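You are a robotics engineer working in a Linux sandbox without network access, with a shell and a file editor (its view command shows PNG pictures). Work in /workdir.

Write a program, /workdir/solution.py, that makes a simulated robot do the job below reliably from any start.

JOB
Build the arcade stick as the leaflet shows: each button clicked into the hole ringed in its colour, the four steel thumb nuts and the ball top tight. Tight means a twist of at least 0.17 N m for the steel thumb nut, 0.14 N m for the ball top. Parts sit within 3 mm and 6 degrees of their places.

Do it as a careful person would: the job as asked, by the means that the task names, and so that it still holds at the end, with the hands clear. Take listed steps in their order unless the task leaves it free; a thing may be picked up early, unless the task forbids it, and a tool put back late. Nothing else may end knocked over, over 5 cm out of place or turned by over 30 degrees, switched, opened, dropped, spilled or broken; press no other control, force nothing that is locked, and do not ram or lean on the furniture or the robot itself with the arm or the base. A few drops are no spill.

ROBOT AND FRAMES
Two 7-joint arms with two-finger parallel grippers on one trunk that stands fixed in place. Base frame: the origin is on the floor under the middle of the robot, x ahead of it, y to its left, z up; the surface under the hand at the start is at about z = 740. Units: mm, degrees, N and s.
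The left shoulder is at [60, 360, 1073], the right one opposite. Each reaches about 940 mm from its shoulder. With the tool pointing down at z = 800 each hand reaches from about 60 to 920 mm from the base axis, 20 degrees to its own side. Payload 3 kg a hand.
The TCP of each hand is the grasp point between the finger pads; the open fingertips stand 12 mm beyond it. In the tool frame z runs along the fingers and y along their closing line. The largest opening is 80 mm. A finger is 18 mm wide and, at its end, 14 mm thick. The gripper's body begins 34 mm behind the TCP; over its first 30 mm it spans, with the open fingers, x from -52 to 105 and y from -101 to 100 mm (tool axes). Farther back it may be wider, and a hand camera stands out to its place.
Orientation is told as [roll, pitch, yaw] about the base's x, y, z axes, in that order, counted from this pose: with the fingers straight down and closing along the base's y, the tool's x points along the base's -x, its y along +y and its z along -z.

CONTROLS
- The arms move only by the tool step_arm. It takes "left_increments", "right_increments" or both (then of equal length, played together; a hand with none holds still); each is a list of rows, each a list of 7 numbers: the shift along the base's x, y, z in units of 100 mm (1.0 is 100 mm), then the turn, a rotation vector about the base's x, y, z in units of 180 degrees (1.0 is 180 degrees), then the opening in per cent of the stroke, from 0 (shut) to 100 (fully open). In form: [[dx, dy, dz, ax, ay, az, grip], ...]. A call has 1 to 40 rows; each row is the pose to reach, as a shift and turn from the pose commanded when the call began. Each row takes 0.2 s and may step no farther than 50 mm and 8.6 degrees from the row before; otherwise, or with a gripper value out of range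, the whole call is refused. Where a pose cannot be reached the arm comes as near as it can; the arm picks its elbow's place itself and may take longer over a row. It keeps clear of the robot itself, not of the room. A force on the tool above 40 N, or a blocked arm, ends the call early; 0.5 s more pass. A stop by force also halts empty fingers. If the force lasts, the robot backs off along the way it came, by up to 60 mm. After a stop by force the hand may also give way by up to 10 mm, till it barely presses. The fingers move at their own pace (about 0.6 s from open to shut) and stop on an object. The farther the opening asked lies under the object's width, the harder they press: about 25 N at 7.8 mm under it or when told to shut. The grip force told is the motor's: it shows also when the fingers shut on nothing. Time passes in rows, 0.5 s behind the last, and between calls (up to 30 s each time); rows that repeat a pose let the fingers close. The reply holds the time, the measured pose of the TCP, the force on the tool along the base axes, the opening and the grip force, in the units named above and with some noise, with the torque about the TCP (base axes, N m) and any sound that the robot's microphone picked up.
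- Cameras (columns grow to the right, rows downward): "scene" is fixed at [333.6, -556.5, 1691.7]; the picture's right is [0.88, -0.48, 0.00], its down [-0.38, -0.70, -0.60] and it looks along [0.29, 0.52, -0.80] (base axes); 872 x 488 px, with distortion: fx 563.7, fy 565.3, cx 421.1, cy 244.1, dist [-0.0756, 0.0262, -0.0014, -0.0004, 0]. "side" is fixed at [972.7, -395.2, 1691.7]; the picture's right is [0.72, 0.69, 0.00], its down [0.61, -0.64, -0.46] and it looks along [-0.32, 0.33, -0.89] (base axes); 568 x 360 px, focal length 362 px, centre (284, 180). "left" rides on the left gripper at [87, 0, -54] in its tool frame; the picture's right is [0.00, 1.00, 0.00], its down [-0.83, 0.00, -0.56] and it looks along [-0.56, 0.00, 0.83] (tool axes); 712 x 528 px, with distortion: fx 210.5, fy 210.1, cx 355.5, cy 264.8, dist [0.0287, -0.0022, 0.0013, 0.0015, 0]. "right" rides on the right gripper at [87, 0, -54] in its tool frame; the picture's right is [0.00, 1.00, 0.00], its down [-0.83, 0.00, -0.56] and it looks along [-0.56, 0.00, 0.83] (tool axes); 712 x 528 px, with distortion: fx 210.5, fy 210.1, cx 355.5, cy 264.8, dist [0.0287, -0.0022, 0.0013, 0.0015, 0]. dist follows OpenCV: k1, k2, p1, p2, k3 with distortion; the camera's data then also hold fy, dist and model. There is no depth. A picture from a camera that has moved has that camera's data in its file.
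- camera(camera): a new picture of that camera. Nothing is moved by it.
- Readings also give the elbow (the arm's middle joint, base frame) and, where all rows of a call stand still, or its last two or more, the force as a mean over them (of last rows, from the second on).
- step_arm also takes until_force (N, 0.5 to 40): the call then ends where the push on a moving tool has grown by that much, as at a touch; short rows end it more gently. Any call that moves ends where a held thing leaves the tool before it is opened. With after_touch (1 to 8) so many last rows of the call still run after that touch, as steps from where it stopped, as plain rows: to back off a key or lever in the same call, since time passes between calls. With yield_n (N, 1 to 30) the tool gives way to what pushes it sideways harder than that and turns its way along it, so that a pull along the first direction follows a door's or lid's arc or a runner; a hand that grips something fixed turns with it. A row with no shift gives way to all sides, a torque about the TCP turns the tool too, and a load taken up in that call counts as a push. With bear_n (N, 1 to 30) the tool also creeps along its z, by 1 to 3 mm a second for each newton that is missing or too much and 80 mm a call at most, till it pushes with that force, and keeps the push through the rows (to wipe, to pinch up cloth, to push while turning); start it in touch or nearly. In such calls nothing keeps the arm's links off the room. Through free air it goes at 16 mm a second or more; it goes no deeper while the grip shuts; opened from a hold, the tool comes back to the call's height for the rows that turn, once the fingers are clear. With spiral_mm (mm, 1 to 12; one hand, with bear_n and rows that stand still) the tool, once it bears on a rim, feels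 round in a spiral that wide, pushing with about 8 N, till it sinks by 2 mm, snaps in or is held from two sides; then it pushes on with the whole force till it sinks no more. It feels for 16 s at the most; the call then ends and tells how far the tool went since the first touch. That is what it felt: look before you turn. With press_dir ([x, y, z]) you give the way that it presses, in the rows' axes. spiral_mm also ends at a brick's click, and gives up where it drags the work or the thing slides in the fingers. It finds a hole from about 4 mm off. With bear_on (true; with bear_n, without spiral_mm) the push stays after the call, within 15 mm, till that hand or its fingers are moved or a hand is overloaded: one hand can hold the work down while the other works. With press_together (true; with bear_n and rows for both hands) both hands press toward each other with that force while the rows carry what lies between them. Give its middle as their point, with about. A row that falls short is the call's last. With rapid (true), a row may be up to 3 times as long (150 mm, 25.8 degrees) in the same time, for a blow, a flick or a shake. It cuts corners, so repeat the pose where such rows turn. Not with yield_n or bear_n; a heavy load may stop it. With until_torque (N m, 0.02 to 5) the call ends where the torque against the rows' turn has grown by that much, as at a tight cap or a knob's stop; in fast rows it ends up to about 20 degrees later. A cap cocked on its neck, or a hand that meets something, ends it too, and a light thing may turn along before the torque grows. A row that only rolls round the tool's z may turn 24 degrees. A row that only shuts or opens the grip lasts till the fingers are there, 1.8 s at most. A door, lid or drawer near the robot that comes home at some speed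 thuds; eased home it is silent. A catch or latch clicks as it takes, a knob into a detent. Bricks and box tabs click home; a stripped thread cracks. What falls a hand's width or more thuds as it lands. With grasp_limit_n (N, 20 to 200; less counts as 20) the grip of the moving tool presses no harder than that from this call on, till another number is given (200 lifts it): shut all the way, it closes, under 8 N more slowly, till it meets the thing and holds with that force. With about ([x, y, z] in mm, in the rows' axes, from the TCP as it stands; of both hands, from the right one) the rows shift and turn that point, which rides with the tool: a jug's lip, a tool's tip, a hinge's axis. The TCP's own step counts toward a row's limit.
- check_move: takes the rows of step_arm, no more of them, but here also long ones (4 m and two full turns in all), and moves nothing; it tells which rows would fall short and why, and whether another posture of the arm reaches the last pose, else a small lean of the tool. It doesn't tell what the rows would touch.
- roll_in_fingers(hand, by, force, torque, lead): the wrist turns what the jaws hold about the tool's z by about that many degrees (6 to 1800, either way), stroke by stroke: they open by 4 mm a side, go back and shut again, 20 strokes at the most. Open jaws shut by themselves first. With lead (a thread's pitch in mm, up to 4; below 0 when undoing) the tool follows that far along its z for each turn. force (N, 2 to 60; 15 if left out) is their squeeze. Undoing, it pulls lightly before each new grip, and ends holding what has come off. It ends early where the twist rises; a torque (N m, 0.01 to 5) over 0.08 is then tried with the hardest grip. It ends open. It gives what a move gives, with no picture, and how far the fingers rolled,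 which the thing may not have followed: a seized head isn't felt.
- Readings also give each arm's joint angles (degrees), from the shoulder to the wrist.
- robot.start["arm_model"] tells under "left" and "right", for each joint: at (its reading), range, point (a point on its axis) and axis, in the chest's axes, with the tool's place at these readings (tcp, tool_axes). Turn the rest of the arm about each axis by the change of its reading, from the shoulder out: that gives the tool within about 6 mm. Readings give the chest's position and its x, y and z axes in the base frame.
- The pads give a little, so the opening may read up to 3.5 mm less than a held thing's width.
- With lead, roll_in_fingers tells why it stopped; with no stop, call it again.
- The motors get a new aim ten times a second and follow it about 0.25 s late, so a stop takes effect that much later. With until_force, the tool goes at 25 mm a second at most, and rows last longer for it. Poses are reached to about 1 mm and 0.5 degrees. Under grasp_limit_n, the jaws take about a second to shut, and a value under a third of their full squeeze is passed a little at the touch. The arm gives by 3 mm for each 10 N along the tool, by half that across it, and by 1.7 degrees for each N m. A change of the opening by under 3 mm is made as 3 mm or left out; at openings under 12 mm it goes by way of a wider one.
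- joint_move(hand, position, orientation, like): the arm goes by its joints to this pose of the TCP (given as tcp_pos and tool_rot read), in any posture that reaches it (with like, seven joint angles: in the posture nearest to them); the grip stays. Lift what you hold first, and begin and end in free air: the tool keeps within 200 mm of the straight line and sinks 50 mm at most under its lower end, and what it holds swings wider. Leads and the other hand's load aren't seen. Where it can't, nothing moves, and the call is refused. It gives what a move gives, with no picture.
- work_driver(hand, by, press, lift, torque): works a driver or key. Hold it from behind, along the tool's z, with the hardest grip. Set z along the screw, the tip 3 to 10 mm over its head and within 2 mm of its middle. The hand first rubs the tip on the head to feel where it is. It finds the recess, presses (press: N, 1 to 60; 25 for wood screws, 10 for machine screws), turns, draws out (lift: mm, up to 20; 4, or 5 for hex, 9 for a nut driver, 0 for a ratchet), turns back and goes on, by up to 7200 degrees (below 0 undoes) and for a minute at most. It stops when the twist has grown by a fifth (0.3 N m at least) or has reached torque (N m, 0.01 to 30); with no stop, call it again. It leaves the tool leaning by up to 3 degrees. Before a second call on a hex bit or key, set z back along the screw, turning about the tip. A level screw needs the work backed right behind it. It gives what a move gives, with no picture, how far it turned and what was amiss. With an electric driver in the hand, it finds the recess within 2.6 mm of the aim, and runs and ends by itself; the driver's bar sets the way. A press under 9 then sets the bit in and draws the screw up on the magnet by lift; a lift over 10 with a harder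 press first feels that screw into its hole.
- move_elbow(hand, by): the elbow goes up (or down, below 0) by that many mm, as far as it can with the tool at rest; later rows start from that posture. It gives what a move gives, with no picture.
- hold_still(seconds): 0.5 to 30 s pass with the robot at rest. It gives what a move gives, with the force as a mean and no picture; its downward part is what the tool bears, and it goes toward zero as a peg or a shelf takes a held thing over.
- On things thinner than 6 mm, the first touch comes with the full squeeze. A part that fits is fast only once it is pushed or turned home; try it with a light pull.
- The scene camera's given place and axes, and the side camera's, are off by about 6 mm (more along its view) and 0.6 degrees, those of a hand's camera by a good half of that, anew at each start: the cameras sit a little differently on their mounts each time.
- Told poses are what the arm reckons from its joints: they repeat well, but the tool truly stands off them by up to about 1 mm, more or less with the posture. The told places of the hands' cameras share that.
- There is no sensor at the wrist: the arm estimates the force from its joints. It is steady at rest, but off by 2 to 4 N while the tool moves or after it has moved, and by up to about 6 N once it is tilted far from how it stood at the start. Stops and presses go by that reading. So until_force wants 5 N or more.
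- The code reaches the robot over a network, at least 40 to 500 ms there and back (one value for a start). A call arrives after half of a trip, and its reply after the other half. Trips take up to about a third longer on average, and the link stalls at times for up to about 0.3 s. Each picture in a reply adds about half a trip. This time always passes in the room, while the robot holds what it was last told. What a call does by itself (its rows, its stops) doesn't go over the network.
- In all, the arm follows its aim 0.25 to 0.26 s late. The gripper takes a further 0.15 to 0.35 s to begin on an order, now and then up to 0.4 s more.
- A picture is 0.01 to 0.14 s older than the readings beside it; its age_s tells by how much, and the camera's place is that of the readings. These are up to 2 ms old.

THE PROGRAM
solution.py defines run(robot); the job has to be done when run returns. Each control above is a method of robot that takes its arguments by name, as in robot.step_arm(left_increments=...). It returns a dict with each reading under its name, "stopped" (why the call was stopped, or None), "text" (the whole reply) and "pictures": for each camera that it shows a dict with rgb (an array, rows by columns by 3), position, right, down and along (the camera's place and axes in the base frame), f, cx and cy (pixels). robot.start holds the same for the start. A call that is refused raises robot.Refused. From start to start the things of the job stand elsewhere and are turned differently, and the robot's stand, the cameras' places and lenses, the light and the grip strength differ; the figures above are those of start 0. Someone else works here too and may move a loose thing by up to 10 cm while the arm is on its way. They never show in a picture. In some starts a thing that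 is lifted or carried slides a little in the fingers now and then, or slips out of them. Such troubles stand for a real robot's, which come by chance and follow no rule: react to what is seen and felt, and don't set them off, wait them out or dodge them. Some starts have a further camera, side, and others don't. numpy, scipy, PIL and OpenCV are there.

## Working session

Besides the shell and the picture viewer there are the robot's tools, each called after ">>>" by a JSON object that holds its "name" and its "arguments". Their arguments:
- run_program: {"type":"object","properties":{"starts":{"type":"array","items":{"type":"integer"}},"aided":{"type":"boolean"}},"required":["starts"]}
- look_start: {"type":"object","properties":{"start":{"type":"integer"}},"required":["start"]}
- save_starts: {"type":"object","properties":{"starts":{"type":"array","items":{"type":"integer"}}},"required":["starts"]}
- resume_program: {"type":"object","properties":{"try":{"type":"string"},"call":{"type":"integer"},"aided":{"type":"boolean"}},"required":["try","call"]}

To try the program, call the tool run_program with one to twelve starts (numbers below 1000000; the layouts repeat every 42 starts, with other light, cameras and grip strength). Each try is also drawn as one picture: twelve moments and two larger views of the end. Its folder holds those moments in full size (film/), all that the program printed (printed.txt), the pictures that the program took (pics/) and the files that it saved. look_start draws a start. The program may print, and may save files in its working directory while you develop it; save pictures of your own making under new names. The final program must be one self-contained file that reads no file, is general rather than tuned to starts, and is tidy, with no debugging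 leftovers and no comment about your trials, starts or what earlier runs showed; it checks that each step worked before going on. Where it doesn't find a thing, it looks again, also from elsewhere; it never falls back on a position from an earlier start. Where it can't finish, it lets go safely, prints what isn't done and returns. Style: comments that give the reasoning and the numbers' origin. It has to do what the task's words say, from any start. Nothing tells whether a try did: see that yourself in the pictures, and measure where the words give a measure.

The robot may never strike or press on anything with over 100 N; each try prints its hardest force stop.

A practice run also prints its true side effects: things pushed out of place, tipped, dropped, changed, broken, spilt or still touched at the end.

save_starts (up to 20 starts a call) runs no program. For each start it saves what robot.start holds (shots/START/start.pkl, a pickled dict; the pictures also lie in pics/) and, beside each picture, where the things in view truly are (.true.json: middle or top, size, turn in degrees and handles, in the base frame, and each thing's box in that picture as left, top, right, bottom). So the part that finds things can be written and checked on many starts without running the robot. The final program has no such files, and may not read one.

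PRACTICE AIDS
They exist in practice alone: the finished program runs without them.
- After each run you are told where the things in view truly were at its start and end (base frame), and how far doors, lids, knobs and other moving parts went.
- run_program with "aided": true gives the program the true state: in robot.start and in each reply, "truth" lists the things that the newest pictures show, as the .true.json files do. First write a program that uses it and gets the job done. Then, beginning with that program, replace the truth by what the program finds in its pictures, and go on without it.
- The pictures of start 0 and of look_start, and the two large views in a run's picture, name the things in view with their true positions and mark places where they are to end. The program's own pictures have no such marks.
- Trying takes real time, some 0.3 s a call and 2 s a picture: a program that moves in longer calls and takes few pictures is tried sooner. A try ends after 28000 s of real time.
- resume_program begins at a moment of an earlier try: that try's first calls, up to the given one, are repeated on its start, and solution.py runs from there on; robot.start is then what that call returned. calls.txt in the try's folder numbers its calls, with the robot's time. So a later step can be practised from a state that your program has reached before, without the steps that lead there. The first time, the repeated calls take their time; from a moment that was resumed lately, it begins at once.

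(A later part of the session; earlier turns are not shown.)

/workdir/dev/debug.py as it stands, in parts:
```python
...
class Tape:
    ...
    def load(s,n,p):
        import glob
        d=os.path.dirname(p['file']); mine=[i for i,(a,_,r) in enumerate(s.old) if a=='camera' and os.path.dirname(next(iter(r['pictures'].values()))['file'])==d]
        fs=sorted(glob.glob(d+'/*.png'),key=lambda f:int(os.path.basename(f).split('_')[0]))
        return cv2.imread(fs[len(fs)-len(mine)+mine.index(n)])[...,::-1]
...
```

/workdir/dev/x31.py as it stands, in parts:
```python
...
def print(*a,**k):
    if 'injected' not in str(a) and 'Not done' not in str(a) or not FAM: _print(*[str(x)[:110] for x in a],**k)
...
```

```bash
cd /workdir; cat dev/last.py; python3 dev/last.py 099 0 6 m; python3 dev/last.py 099 6 12 n; cat runs/099_start206/printed.txt; tail -60 runs/099_start206/calls.txt | cut -c1-220
```

```text
import cv2,glob,sys,os,numpy as np
ims=[]
for d in sorted(glob.glob(f'/workdir/runs/{sys.argv[1]}_start*'))[int(sys.argv[2]):int(sys.argv[3])]:
    f=sorted(glob.glob(d+'/pics/*.png'),key=lambda f:int(os.path.basename(f).split('_')[0]))[-1]
    im=cv2.imread(f)[:400]; cv2.putText(im,d[-8:],(5,20),0,0.7,(0,255,255),2); ims.append(im)
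while len(ims)%2: ims.append(0*ims[0])
cv2.imwrite(f'/workdir/pics/{sys.argv[4]}.png',np.vstack([np.hstack(ims[i:i+2]) for i in range(0,len(ims),2)]))
ball top: the ball top has slipped out of the fingers
Stopped: no loose ball top is to be seen.
Not done, still to be set in: 1 x ball top.
774 1582.5 s camera
775 1584.3 s step_arm
776 1584.5 s camera
777 1587.5 s step_arm
778 1587.7 s camera
779 1589.4 s step_arm
780 1593.5 s step_arm
781 1593.7 s camera
782 1595.6 s step_arm
783 1599.7 s step_arm
784 1601.1 s move_elbow
785 1604.9 s step_arm
786 1605.1 s camera
787 1606.2 s move_elbow
788 1608.5 s step_arm
789 1608.8 s camera
790 1611.0 s step_arm
791 1611.2 s camera
792 1613.2 s step_arm
793 1613.4 s camera
794 1615.8 s step_arm
795 1616.0 s camera
796 1617.8 s step_arm
797 1618.0 s camera
798 1622.5 s step_arm
799 1625.8 s step_arm
800 1626.0 s camera
801 1628.6 s step_arm
802 1628.8 s camera
803 1631.0 s step_arm
804 1631.2 s camera
805 1633.0 s step_arm
806 1633.2 s camera
807 1637.7 s step_arm
808 1638.9 s move_elbow
809 1644.3 s step_arm
810 1644.5 s camera
811 1646.9 s step_arm
812 1647.1 s camera
813 1649.0 s step_arm
814 1649.2 s camera
815 1651.2 s step_arm
816 1651.4 s camera
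817 1654.4 s step_arm
818 1654.6 s camera
819 1656.4 s step_arm
820 1656.6 s camera
821 1662.6 s step_arm
822 1663.8 s move_elbow
823 1669.1 s step_arm
824 1669.4 s camera
825 1670.5 s move_elbow
826 1672.6 s step_arm
827 1672.8 s camera
828 1674.8 s step_arm
829 1675.0 s camera
830 1676.9 s step_arm
831 1677.1 s camera
832 1680.3 s step_arm
833 1685.4 s step_arm
```

View /workdir/runs/099_start206/film.png

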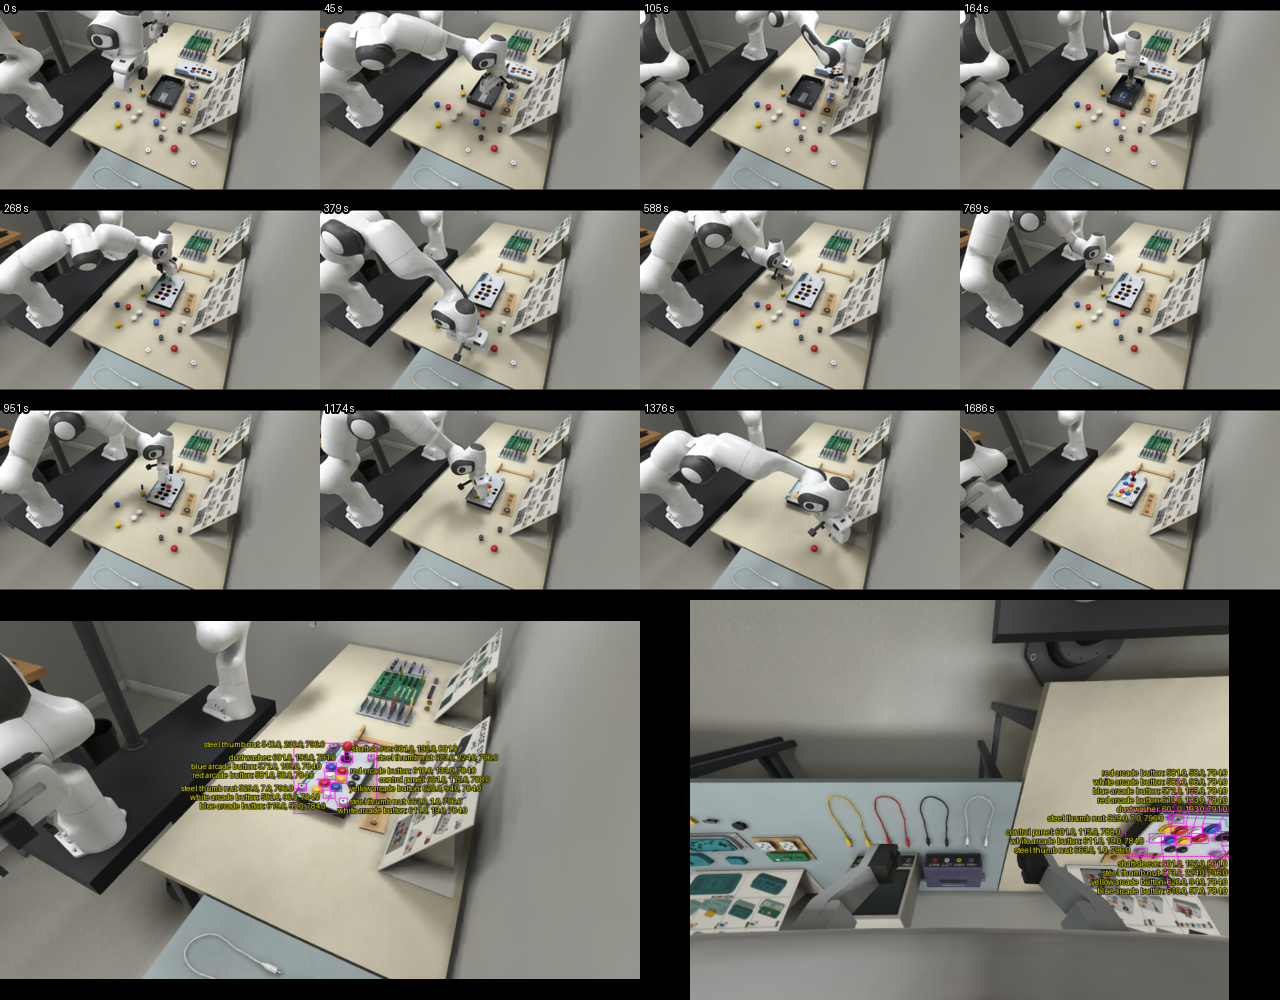

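View /workdir/pics/m.png

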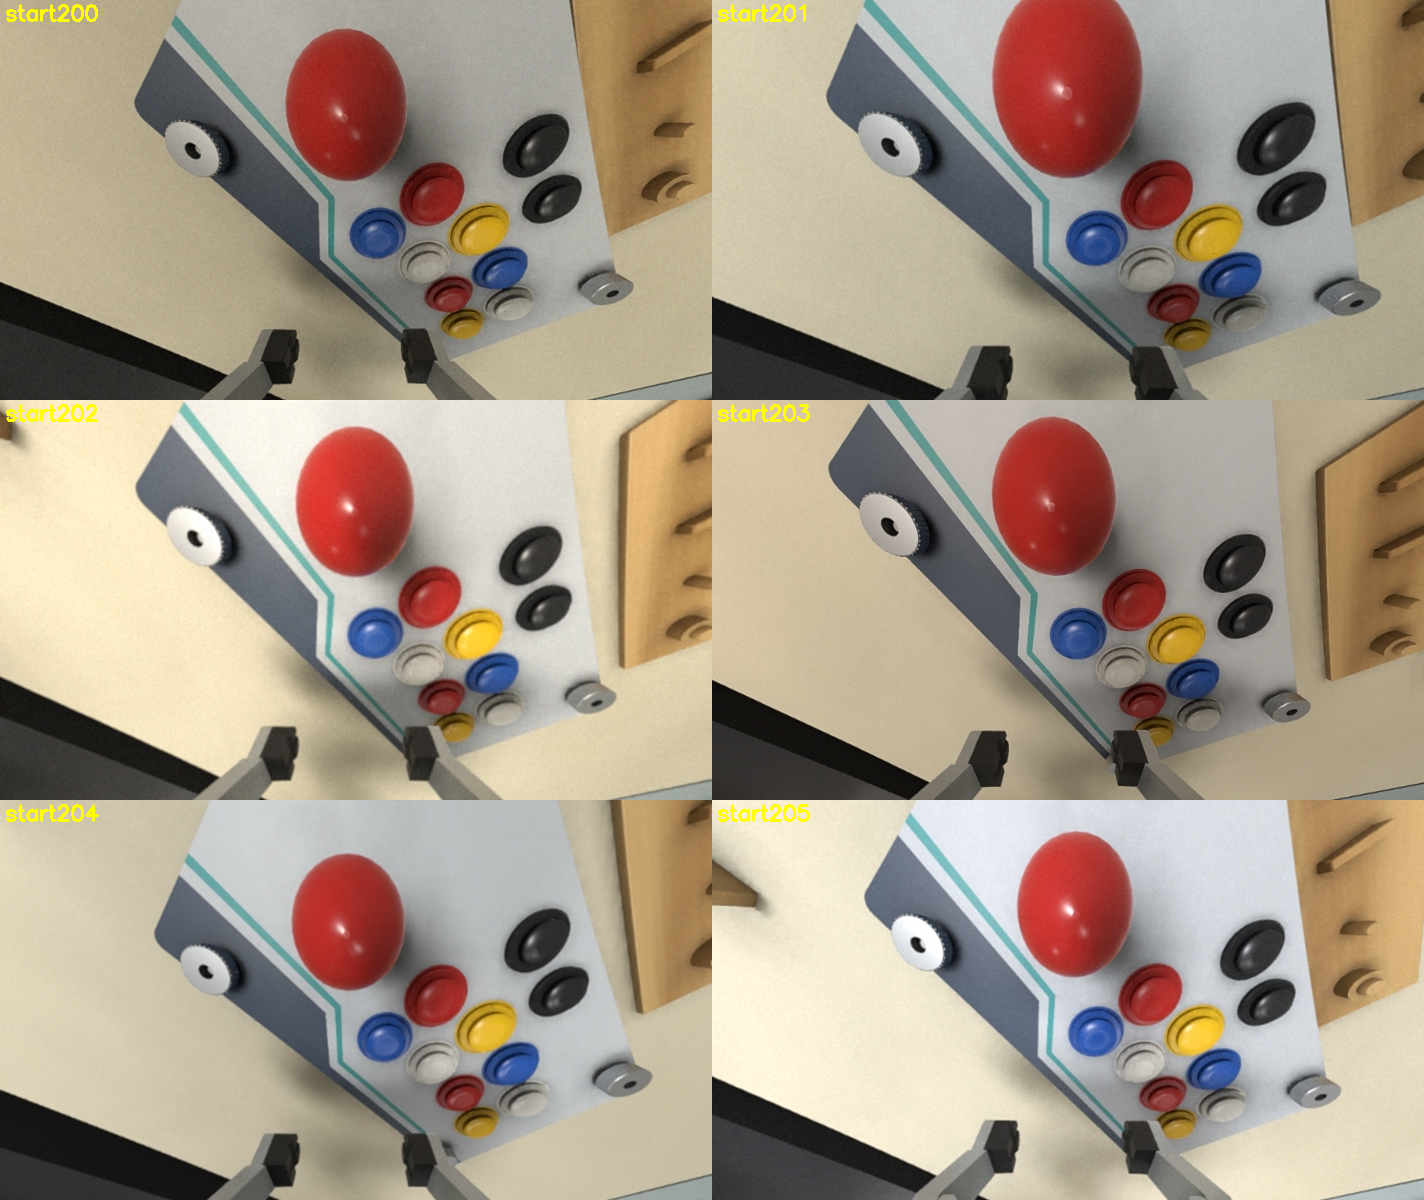

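View /workdir/pics/n.png

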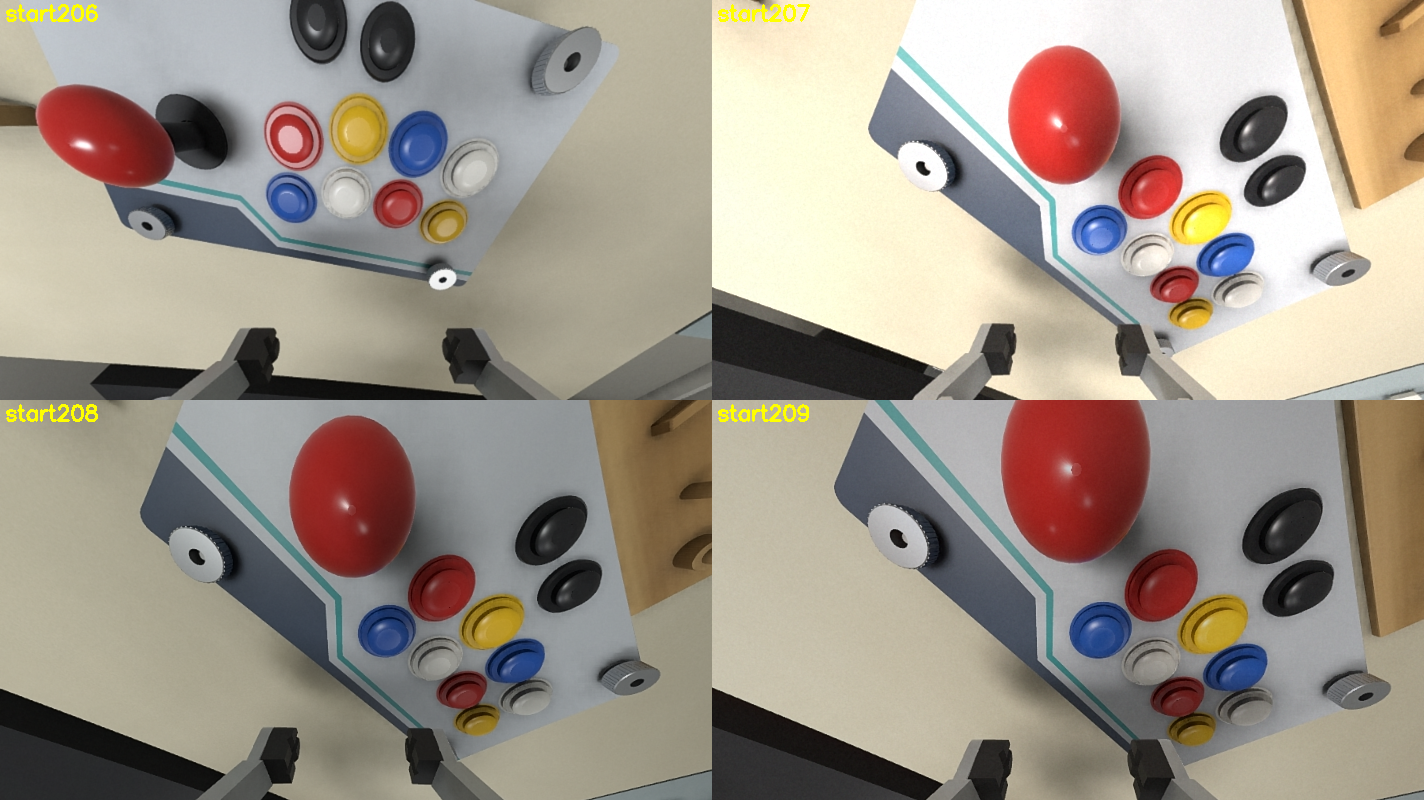

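```bash
cd /workdir; ls runs/099_start206; ls runs/099_start206/pics | tail -70 | tr '\n' ' '; sed -n 715,775p runs/099_start206/calls.txt | tr '\n' ';'; cat dev/lg.py; sed -n 205,300p dev/src/h_job.py
```

```text
calls.txt
film
film.png
pics
printed.txt
solution.py
803_left.json 803_left.png 806_left.json 806_left.png 810_left.json 810_left.png 815_right.json 815_right.png 818_right.json 818_right.png 821_right.json 821_right.png 823_right.json 823_right.png 825_right.json 825_right.png 827_right.json 827_right.png 831_left.json 831_left.png 834_left.json 834_left.png 836_left.json 836_left.png 838_left.json 838_left.png 840_left.json 840_left.png 843_left.json 843_left.png 848_right.json 848_right.png 851_right.json 851_right.png 853_right.json 853_right.png 856_right.json 856_right.png 858_right.json 858_right.png 860_right.json 860_right.png 863_left.json 863_left.png 865_left.json 865_left.png 867_left.json 867_left.png 869_left.json 869_left.png 873_right.json 873_right.png 875_right.json 875_right.png 877_right.json 877_right.png 879_right.json 879_right.png 881_right.json 881_right.png 883_right.json 883_right.png 887_left.json 887_left.png 890_left.json 890_left.png 892_left.json 892_left.png 894_left.json 894_left.png 715 1480.4 s camera;716 1482.2 s step_arm;717 1482.5 s camera;718 1486.9 s step_arm;719 1488.1 s move_elbow;720 1493.5 s step_arm;721 1493.7 s camera;722 1496.1 s step_arm;723 1496.3 s camera;724 1498.1 s step_arm;725 1498.3 s camera;726 1500.3 s step_arm;727 1500.6 s camera;728 1502.9 s step_arm;729 1503.1 s camera;730 1505.1 s step_arm;731 1505.3 s camera;732 1510.5 s step_arm;733 1511.8 s move_elbow;734 1517.1 s step_arm;735 1517.3 s camera;736 1518.4 s move_elbow;737 1520.6 s step_arm;738 1520.8 s camera;739 1522.8 s step_arm;740 1523.0 s camera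;741 1524.8 s step_arm;742 1525.0 s camera;743 1532.4 s step_arm;744 1532.6 s camera;745 1534.2 s step_arm;746 1535.7 s move_elbow;747 1539.8 s step_arm;748 1540.0 s camera;749 1542.1 s step_arm;750 1546.2 s step_arm;751 1547.6 s move_elbow;752 1551.7 s step_arm;753 1551.9 s camera;754 1553.1 s move_elbow;755 1555.4 s step_arm;756 1555.6 s camera;757 1557.2 s move_elbow;758 1559.3 s step_arm;759 1559.5 s camera;760 1561.5 s step_arm;761 1561.7 s camera;762 1564.1 s step_arm;763 1564.3 s camera;764 1566.1 s step_arm;765 1566.3 s camera;766 1570.9 s step_arm;767 1572.4 s move_elbow;768 1575.5 s step_arm;769 1575.9 s camera;770 1577.5 s move_elbow;771 1580.0 s step_arm;772 1580.2 s camera;773 1582.3 s step_arm;774 1582.5 s camera;775 1584.3 s step_arm;import sys,glob,pickle,numpy as np
d=glob.glob('/workdir/runs/'+sys.argv[1])[0]; log=pickle.load(open(d+'/log.pkl','rb'))
for a in sys.argv[2:]:
    lo,_,hi=a.partition('-')
    for i in range(int(lo),min(len(log),int(hi or lo)+1)):
        n,k,r=log[i]
        if n=='step_arm' or 'hand' in k:
            h=k.get('hand') or ('left' if 'left_increments' in k else 'right'); rows=k.get(h+'_increments',[[0]*7]); l=np.array(rows[-1])*[100,100,100,180,180,180,.8]
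            ex={a:b for a,b in k.items() if 'incr' not in a}
            print(i,f"{r['time_s']:.0f}s",h[0],n if n!='step_arm' else f'{len(rows)}x{np.round(l,1).tolist()}',ex or '','|',*[r[h+'_'+x] for x in ('tcp_pos','tool_rot','contact_force','moment','grip_width')],np.round(r[h+'_joint angles']).astype(int).tolist(),(r['stopped'] or '')[24:70],*[x for x in r['text'].split('\n') if x.startswith(('heard','note','fingers rolled','strokes','stopped: the t')) or 'short' in x])
        else: print(i,n)
        part, tool = self.built[-1], arm.pose
        for height in (10, 35):
            view = self.peer(arm, tool, PEER_Z + height)
            self.locate(view, arm)
            if self.shows_seated(view, part):
                return
        self.built.remove(part)
        self.seek(*part.pose[:2, 3])
        if part.kind not in self.missing():
            raise Trouble(f"the {part.kind.name} has not stayed in its place")
        self.built.append(part)
        self.doubts.append(f"a {part.kind.name} was felt to go in, but is not clearly seen in its place")

    def read_rings(self):
        """Which colour rings which big hole; the kit has two buttons of each."""
        arm, panel = self.at_work, self.known(PANEL)
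        view = self.look_from(arm, *carry(panel.pose, [40, 0, 0])[:2] + [60, 0], 130, 0)
        self.locate(view, arm)
        seen = [view.colours_at(carry(panel.pose, circle(x, y, PANEL_TOP, 16.5)[0])) for x, y in BIG_HOLES]
        colours = 2 * list(BUTTONS)
        _, picks = linear_sum_assignment([[-np.mean(ring == colour) for colour in colours] for ring in seen])
        self.rings = {hole: BUTTONS[colours[pick]] for hole, pick in zip(BIG_HOLES, picks)}

    def stand_ball(self):
        """A ball that has rolled may have its hole anywhere. It is turned between picking and putting down till it
        stands on its flat. While no hole is seen that is somewhere underneath, and any quarter turn brings it out."""
        sighted = False
        for _ in range(8):
            ball = self.stock(BALL)[0]
            if sighted and tilt_of(ball.pose) < 1:
                return
            ball.pose = ball.pose if sighted else rolled(ball, 0, 90)
            grasp = self.best_grasp([ball], Planner.pinches)
            if grasp is None:
                break
            if not self.pick(grasp):
                sighted = False
                continue
            self.put_down(grasp.arm, grasp.target @ grasp.hold, grasp.opening)
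            ball, arm = self.loose[-1], grasp.arm
            views = [self.look_from(arm, *ball.middle[:2], 62, yaw * arm.side, 46) for yaw in (45, -45, -135, -225)]
            sighted &= self.follow(ball, views, 20)     # off its flat it may roll on
            ball = self.stock(BALL)[0]
            pose = find_hole(ball, views)
            if pose is not None:
                ball.pose, sighted = pose, True
        raise Trouble("it can't be stood on its flat")

    def recover(self):
        """Empties the hand, and finds again what has fallen or was moved."""
        place = self.at_work.told()[:2, 3]
        self.unload(self.at_work)
        self.seek(*place)

    def insist(self, seat):
        """Mounts a part; after a trouble it tidies up and tries again. Slips come by chance, so also several in a row."""
        for attempt in range(12):
            try:
                if attempt:
                    self.recover()
                    if seat.kind is BALL:
                        self.stand_ball()
                return self.mount(seat)
            except Impasse:
                raise
            except (Trouble, ValueError) as trouble:    # a fit to next to no edges has no solution
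                print(f"{seat.kind.name}: {trouble}")
        raise Trouble(f"the {seat.kind.name} could not be set in")

    def build(self):
        self.survey()
        self.insist(Seat(BOARD, (45, -5, 14), 6, yaws=(0,)))
        self.insist(Seat(LEVER, (*LEVER_HOLE, LEVER_Z), 10, yaws=(0, 90, 180, 270)))
        self.insist(Seat(PANEL, (0, 0, RIM_Z), STUD_TOP - RIM_Z, yaws=(0,)))
        self.read_rings()
        for stud in STUDS:
            self.insist(Seat(NUT, (*stud, PANEL_Z), STUD_TOP - PANEL_Z, 6.1, twist=0.18))
        for hole in BIG_HOLES + SMALL_HOLES:
            self.insist(Seat(self.rings.get(hole, SMALL_BUTTON), (*hole, PANEL_Z - 22.6), 22, 2, push=9))
        self.insist(Seat(SLEEVE, (*LEVER_HOLE, 43.6), TIP_Z - 43.6))
        self.insist(Seat(WASHER, (*LEVER_HOLE, PANEL_Z), TIP_Z - PANEL_Z, 4))
        self.insist(Seat(BALL, (*LEVER_HOLE, TIP_Z - 8), 8, 6.5, twist=0.16, squeeze=25))

    def withdraw(self):
        """Ends with empty hands, out of the way."""
        for step in (self.unload, self.park) if self.at_work else ():
            try:
                step(self.at_work)
            except Trouble as trouble:
                print(f"While withdrawing: {trouble}")
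                if isinstance(trouble, Impasse):
                    return

    def undone(self):
        counts = {kind: kind.count - sum(part.kind is kind for part in self.built) for kind in KINDS if kind not in (CASE, TRAY)}
        return [f"{count} x {kind.name}" for kind, count in counts.items() if count]
```

```bash
cd /workdir; sed -n 672,716p runs/099_start206/calls.txt | tr '\n' ';'; ls runs/099_start206/pics/*.png | xargs -n1 basename | awk -F_ '$1>=700 && $1<=775' | tr '\n' ' '; sed -n 440,520p dev/src/g_bench.py; grep -n "def stock" -A25 dev/src/g_bench.py; grep -n "def seek" -A40 dev/src/g_bench.py
```

```text
672 1396.9 s camera;673 1399.5 s step_arm;674 1399.7 s camera;675 1401.2 s step_arm;676 1402.3 s step_arm;677 1407.2 s step_arm;678 1411.0 s step_arm;679 1415.0 s step_arm;680 1416.8 s step_arm;681 1419.3 s step_arm;682 1427.2 s step_arm;683 1427.4 s camera;684 1428.6 s step_arm;685 1431.9 s step_arm;686 1432.2 s camera;687 1433.4 s step_arm;688 1437.1 s step_arm;689 1437.3 s camera;690 1439.5 s step_arm;691 1444.7 s step_arm;692 1444.9 s camera;693 1446.5 s step_arm;694 1450.6 s step_arm;695 1450.8 s camera;696 1452.7 s step_arm;697 1455.0 s step_arm;698 1455.2 s camera;699 1457.6 s step_arm;700 1457.8 s camera;701 1460.0 s step_arm;702 1460.2 s camera;703 1462.4 s step_arm;704 1462.7 s camera;705 1465.0 s step_arm;706 1465.2 s camera;707 1467.1 s step_arm;708 1467.3 s camera;709 1471.7 s step_arm;710 1475.1 s step_arm;711 1475.3 s camera;712 1477.9 s step_arm;713 1478.1 s camera;714 1480.2 s step_arm;715 1480.4 s camera;716 1482.2 s step_arm;701_left.png 716_left.png 722_right.png 724_right.png 729_right.png 732_right.png 734_right.png 743_right.png 746_right.png 749_right.png 752_right.png 756_right.png 759_right.png 761_right.png 763_right.png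 765_right.png 767_right.png 769_right.png 772_left.png 774_left.png     def back_out(self, arm):
        """Rises over everything before it goes anywhere: what it holds may be on the shaft. Where that is caught, it lets go."""
        for _ in range(2):
            if arm.held is None:
                arm.grip(min(80, max(arm.opening, float(arm.read("grip_width")) + 8)))
            if arm.rise(TRAVEL_Z):
                return
            arm.held = None
        raise Impasse(f"the {arm.name} hand is caught")

    def get_free(self, arm):
        """Out of a posture in which a way fell short: the hand rights itself and goes to park, or else the arm goes by its joints."""
        if arm.aim[2] > PEER_Z and arm.glide(self.way(arm, arm.pose, arm.parking)[1:], 25):
            arm.unwind()
        arm.fell_short = False

    def unload(self, arm):
        """Empties the hand without harm: the panel goes back on its rest, anything else to a free spot."""
        self.back_out(arm)
        if arm.fell_short:
            self.get_free(arm)
        rest = self.known(PANEL_REST)
        if arm.held is None:
            return
        if arm.held.kind is PANEL and rest:
            self.put_down(arm, rest.pose @ inverse(arm.held.pose), arm.held_width + 10, rest.pose[2, 3])
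        else:
            hold, opening = inverse(arm.held.pose), round(arm.held_width + 10)
            lie, _ = best_lie(arm.held.shape, hold, opening)
            tools = [place @ lie @ hold for place in self.free_places(arm.held)]
            self.put_down(arm, min(tools, key=lambda tool: abs(arm.twist(tool))), opening)
213:    def stock(self, kind):
214-        """The loose parts of a kind. While there is none it searches."""
215-        for searches in itertools.count():
216-            parts = [part for part in self.loose if part.kind is kind]
217-            if parts:
218-                return parts
219-            if searches == len(SWEEPS):
220-                raise Impasse(f"no loose {kind.name} is to be seen")
221-            self.search()
222-            self.upset = True
223-
224-    def others(self, part):
225-        return [other for other in self.built + self.fixtures + self.loose if other is not part]
226-
227-    def screens(self, part):
228-        """The things near a part that may hide some of it."""
229-        return [other for other in self.others(part) if other.kind not in (TRAY, LEAFLET, PANEL_REST)
230-                and gap(other.pose, part.pose) < 70 + (other.kind.size[0] + part.kind.size[0]) / 2]
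231-
232-    def follow(self, part, views, reach):
233-        """Brings a loose part's pose up to date from close pictures. Gives whether it is about where it was."""
234-        poses = [part.pose]
235-        if part.kind is NUT and self.upset and tilt_of(part.pose) < 10:     # upside down it looks much the same from afar
236-            poses.append(part.pose @ shift(0, 0, NUT_TOP) @ turn(180, 0, 0))
237-        seen = max((examine(part.kind, pose, views, reach, self.screens(part)) for pose in poses), key=lambda seen: seen.likeness)
238-        if seen.likeness < STILL_THERE:
198:    def seek(self, x, y):
199-        """Looks from three sides at a place where something may have fallen, and farther if it isn't there.
200-        What isn't found might be knocked over later, so the work waits for that."""
201-        self.upset = True
202-        self.take_stock(self.look_round(x, y, 140, (60, -45, -150)))
203-        for _ in range(2):
204-            if self.missing():
205-                self.search()
206-
207-    def search(self):
208-        """Looks over the whole bench anew, from other places and sides each time."""
209-        (x, y), (dx, dy, height, yaw) = self.built[0].pose[:2, 3], next(self.sweeps)
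210-        self.take_stock([self.look_from(arm, x + u + dx, y + v - dy * arm.side, height, -yaw * arm.side)
211-                         for arm in self.arms for u, v in LOOKS[arm.name]])
212-
213-    def stock(self, kind):
214-        """The loose parts of a kind. While there is none it searches."""
215-        for searches in itertools.count():
216-            parts = [part for part in self.loose if part.kind is kind]
217-            if parts:
218-                return parts
219-            if searches == len(SWEEPS):
220-                raise Impasse(f"no loose {kind.name} is to be seen")
221-            self.search()
222-            self.upset = True
223-
224-    def others(self, part):
225-        return [other for other in self.built + self.fixtures + self.loose if other is not part]
226-
227-    def screens(self, part):
228-        """The things near a part that may hide some of it."""
229-        return [other for other in self.others(part) if other.kind not in (TRAY, LEAFLET, PANEL_REST)
230-                and gap(other.pose, part.pose) < 70 + (other.kind.size[0] + part.kind.size[0]) / 2]
231-
232-    def follow(self, part, views, reach):
233-        """Brings a loose part's pose up to date from close pictures. Gives whether it is about where it was."""
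234-        poses = [part.pose]
235-        if part.kind is NUT and self.upset and tilt_of(part.pose) < 10:     # upside down it looks much the same from afar
236-            poses.append(part.pose @ shift(0, 0, NUT_TOP) @ turn(180, 0, 0))
237-        seen = max((examine(part.kind, pose, views, reach, self.screens(part)) for pose in poses), key=lambda seen: seen.likeness)
238-        if seen.likeness < STILL_THERE:
```

```bash
cd /workdir; python3 - <<'E'
import cv2,json,numpy as np,glob
d='runs/099_start206/pics/'
names=['724_right','729_right','732_right','734_right','743_right','746_right']
ims=[]
for n in names:
    im=cv2.imread(d+n+'.png'); j=json.load(open(d+n+'.json')); print(n,{k:j[k] for k in j if k in('position','along','time_s','age_s')})
    cv2.putText(im,n,(5,20),0,0.7,(0,255,255),2); ims.append(im[:460])
cv2.imwrite('pics/m.png',np.vstack([np.hstack(ims[i:i+2]) for i in range(0,6,2)]))
E
```

```text
724_right {'position': [732.7, -320.6, 847.4], 'along': [0.2792, 0.4854, -0.8286], 'age_s': 0.028}
729_right {'position': [733.4, -320.5, 812.4], 'along': [0.2794, 0.4851, -0.8287], 'age_s': 0.028}
732_right {'position': [593.2, 177.7, 888.7], 'along': [-0.2781, -0.4879, -0.8275], 'age_s': 0.048}
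734_right {'position': [635.5, 252.9, 920.0], 'along': [-0.2815, -0.4817, -0.8299], 'age_s': 0.02}
743_right {'position': [528.7, 237.8, 933.5], 'along': [0.3989, -0.3947, -0.8277], 'age_s': 0.038}
746_right {'position': [528.6, 115.7, 932.8], 'along': [0.3999, 0.3953, -0.8269], 'age_s': 0.047}
```

View /workdir/pics/m.png

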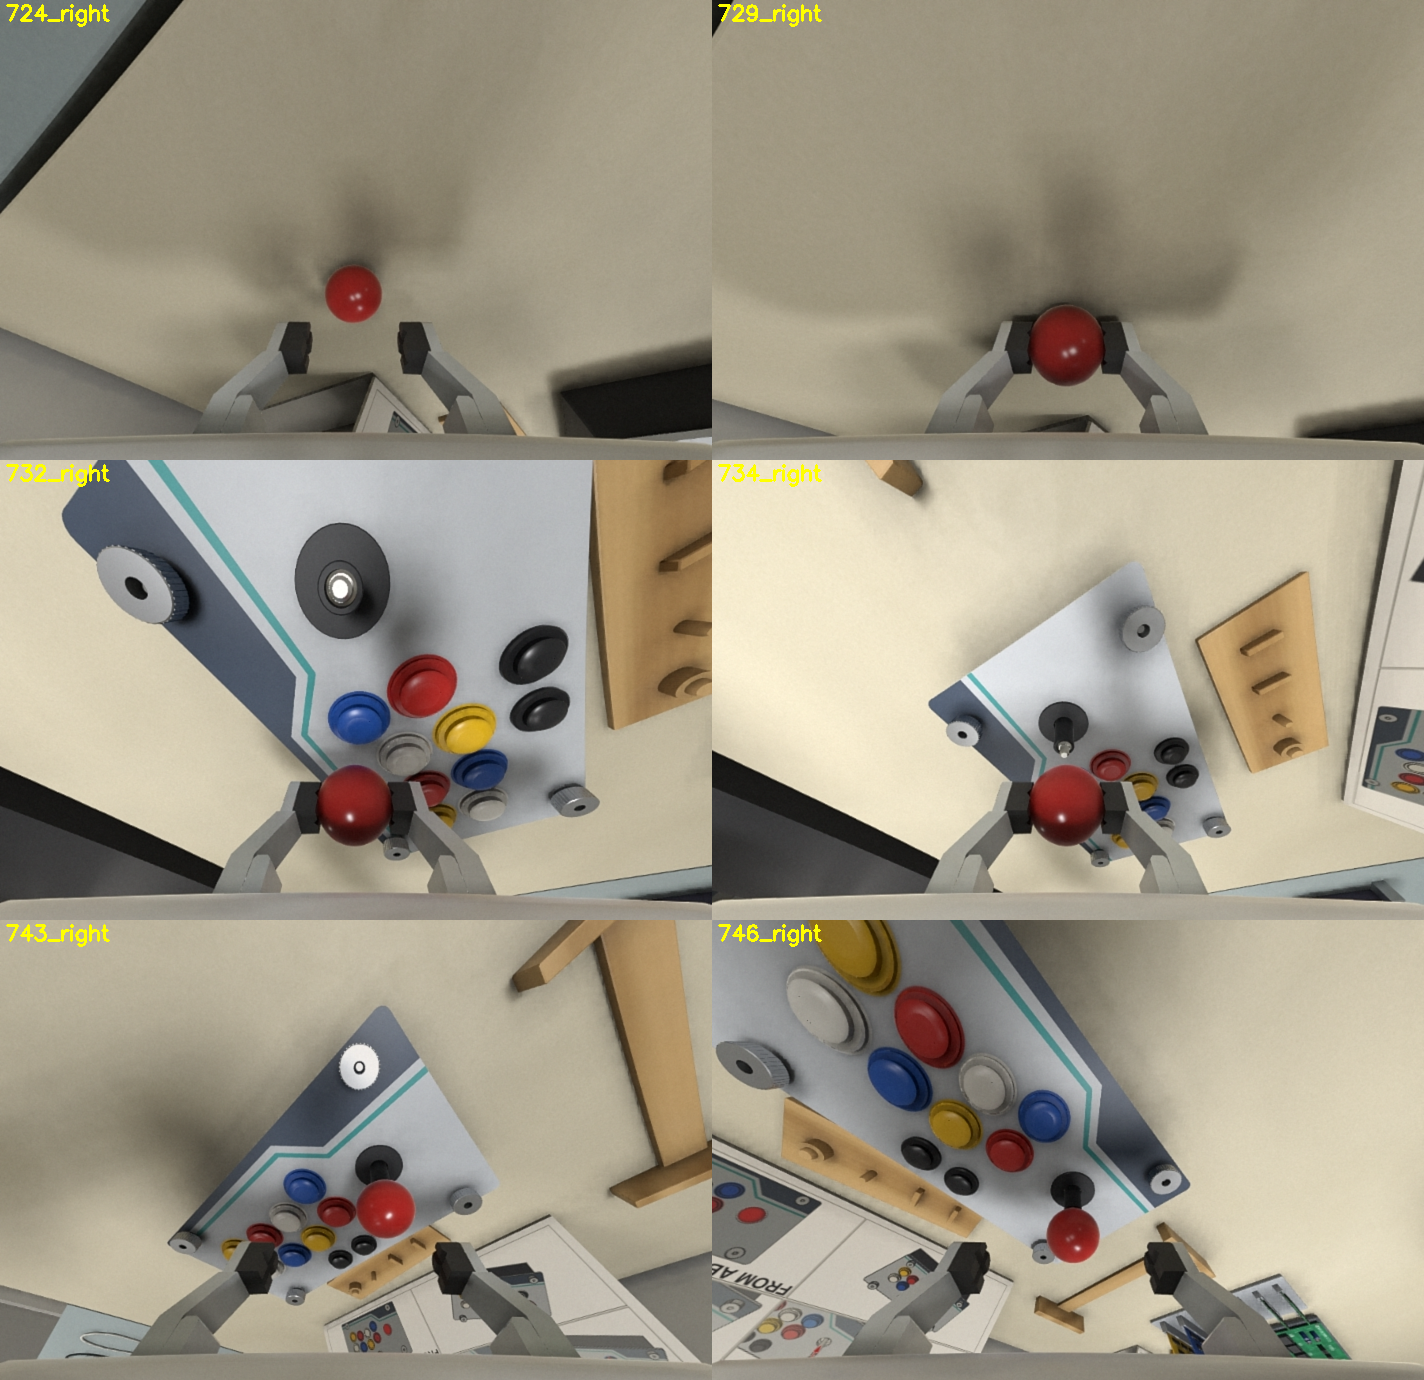

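```bash
cd /workdir; cmp solution.py runs/099_start200/solution.py && echo same; grep -n -i -E "start ?[0-9]+|trial|earlier run|debug|layout|TODO|practice" solution.py; sed -n 1,20p solution.py; tail -18 solution.py; grep -l "Not sure" runs/099_*/printed.txt; for f in runs/099_*/printed.txt; do echo "$f: $(tr '\n' '|' < $f)"; done
```

```text
same
"""Builds the arcade stick in the leaflet's order, with the two hand cameras as its eyes.

Every part is a small solid model that is fitted to the edges in the pictures. A grasp is
chosen by reach and by clearance from all known things; the held part and its place are then
measured in one picture, and the part is set in by touch. Units: mm, degrees, N, N m.
"""
import collections
import copy
import dataclasses
import functools
import itertools
import math

import cv2
import numpy as np
from scipy.ndimage import maximum_filter1d
from scipy.optimize import linear_sum_assignment
from scipy.spatial import KDTree
from scipy.spatial.transform import Rotation

                if isinstance(trouble, Impasse):
                    return

    def undone(self):
        counts = {kind: kind.count - sum(part.kind is kind for part in self.built) for kind in KINDS if kind not in (CASE, TRAY)}
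        return [f"{count} x {kind.name}" for kind, count in counts.items() if count]


def run(robot):
    job = Job(robot)
    try:
        job.build()
    except Exception as trouble:    # whatever it was, the hand still has to let go
        print(f"Stopped: {trouble}.")
    job.withdraw()
    for doubt in job.doubts:
        print(f"Not sure: {doubt}.")
    print(f"Not done, still to be set in: {', '.join(job.undone())}." if job.undone() else "The arcade stick is built.")
runs/099_start200/printed.txt: The arcade stick is built.|
runs/099_start201/printed.txt: board: the fingers read 11.2 mm on the board|The arcade stick is built.|
runs/099_start202/printed.txt: black button: the black button has slipped out of the fingers|The arcade stick is built.|
runs/099_start203/printed.txt: red button: the red button has slipped out of the fingers|The arcade stick is built.|
runs/099_start204/printed.txt: thumb nut: the thumb nut has slipped out of the fingers|sleeve: the sleeve has slipped out of the fingers|The arcade stick is built.|
runs/099_start205/printed.txt: thumb nut: the fingers read 0.0 mm on the thumb nut|The arcade stick is built.|
runs/099_start206/printed.txt: ball top: the ball top has slipped out of the fingers|Stopped: no loose ball top is to be seen.|Not done, still to be set in: 1 x ball top.|
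runs/099_start207/printed.txt: The arcade stick is built.|
runs/099_start208/printed.txt: thumb nut: the thumb nut has slipped out of the fingers|sleeve: the sleeve has slipped out of the fingers|washer: the washer does not go in|The arcade stick is built.|
runs/099_start209/printed.txt: The arcade stick is built.|
```

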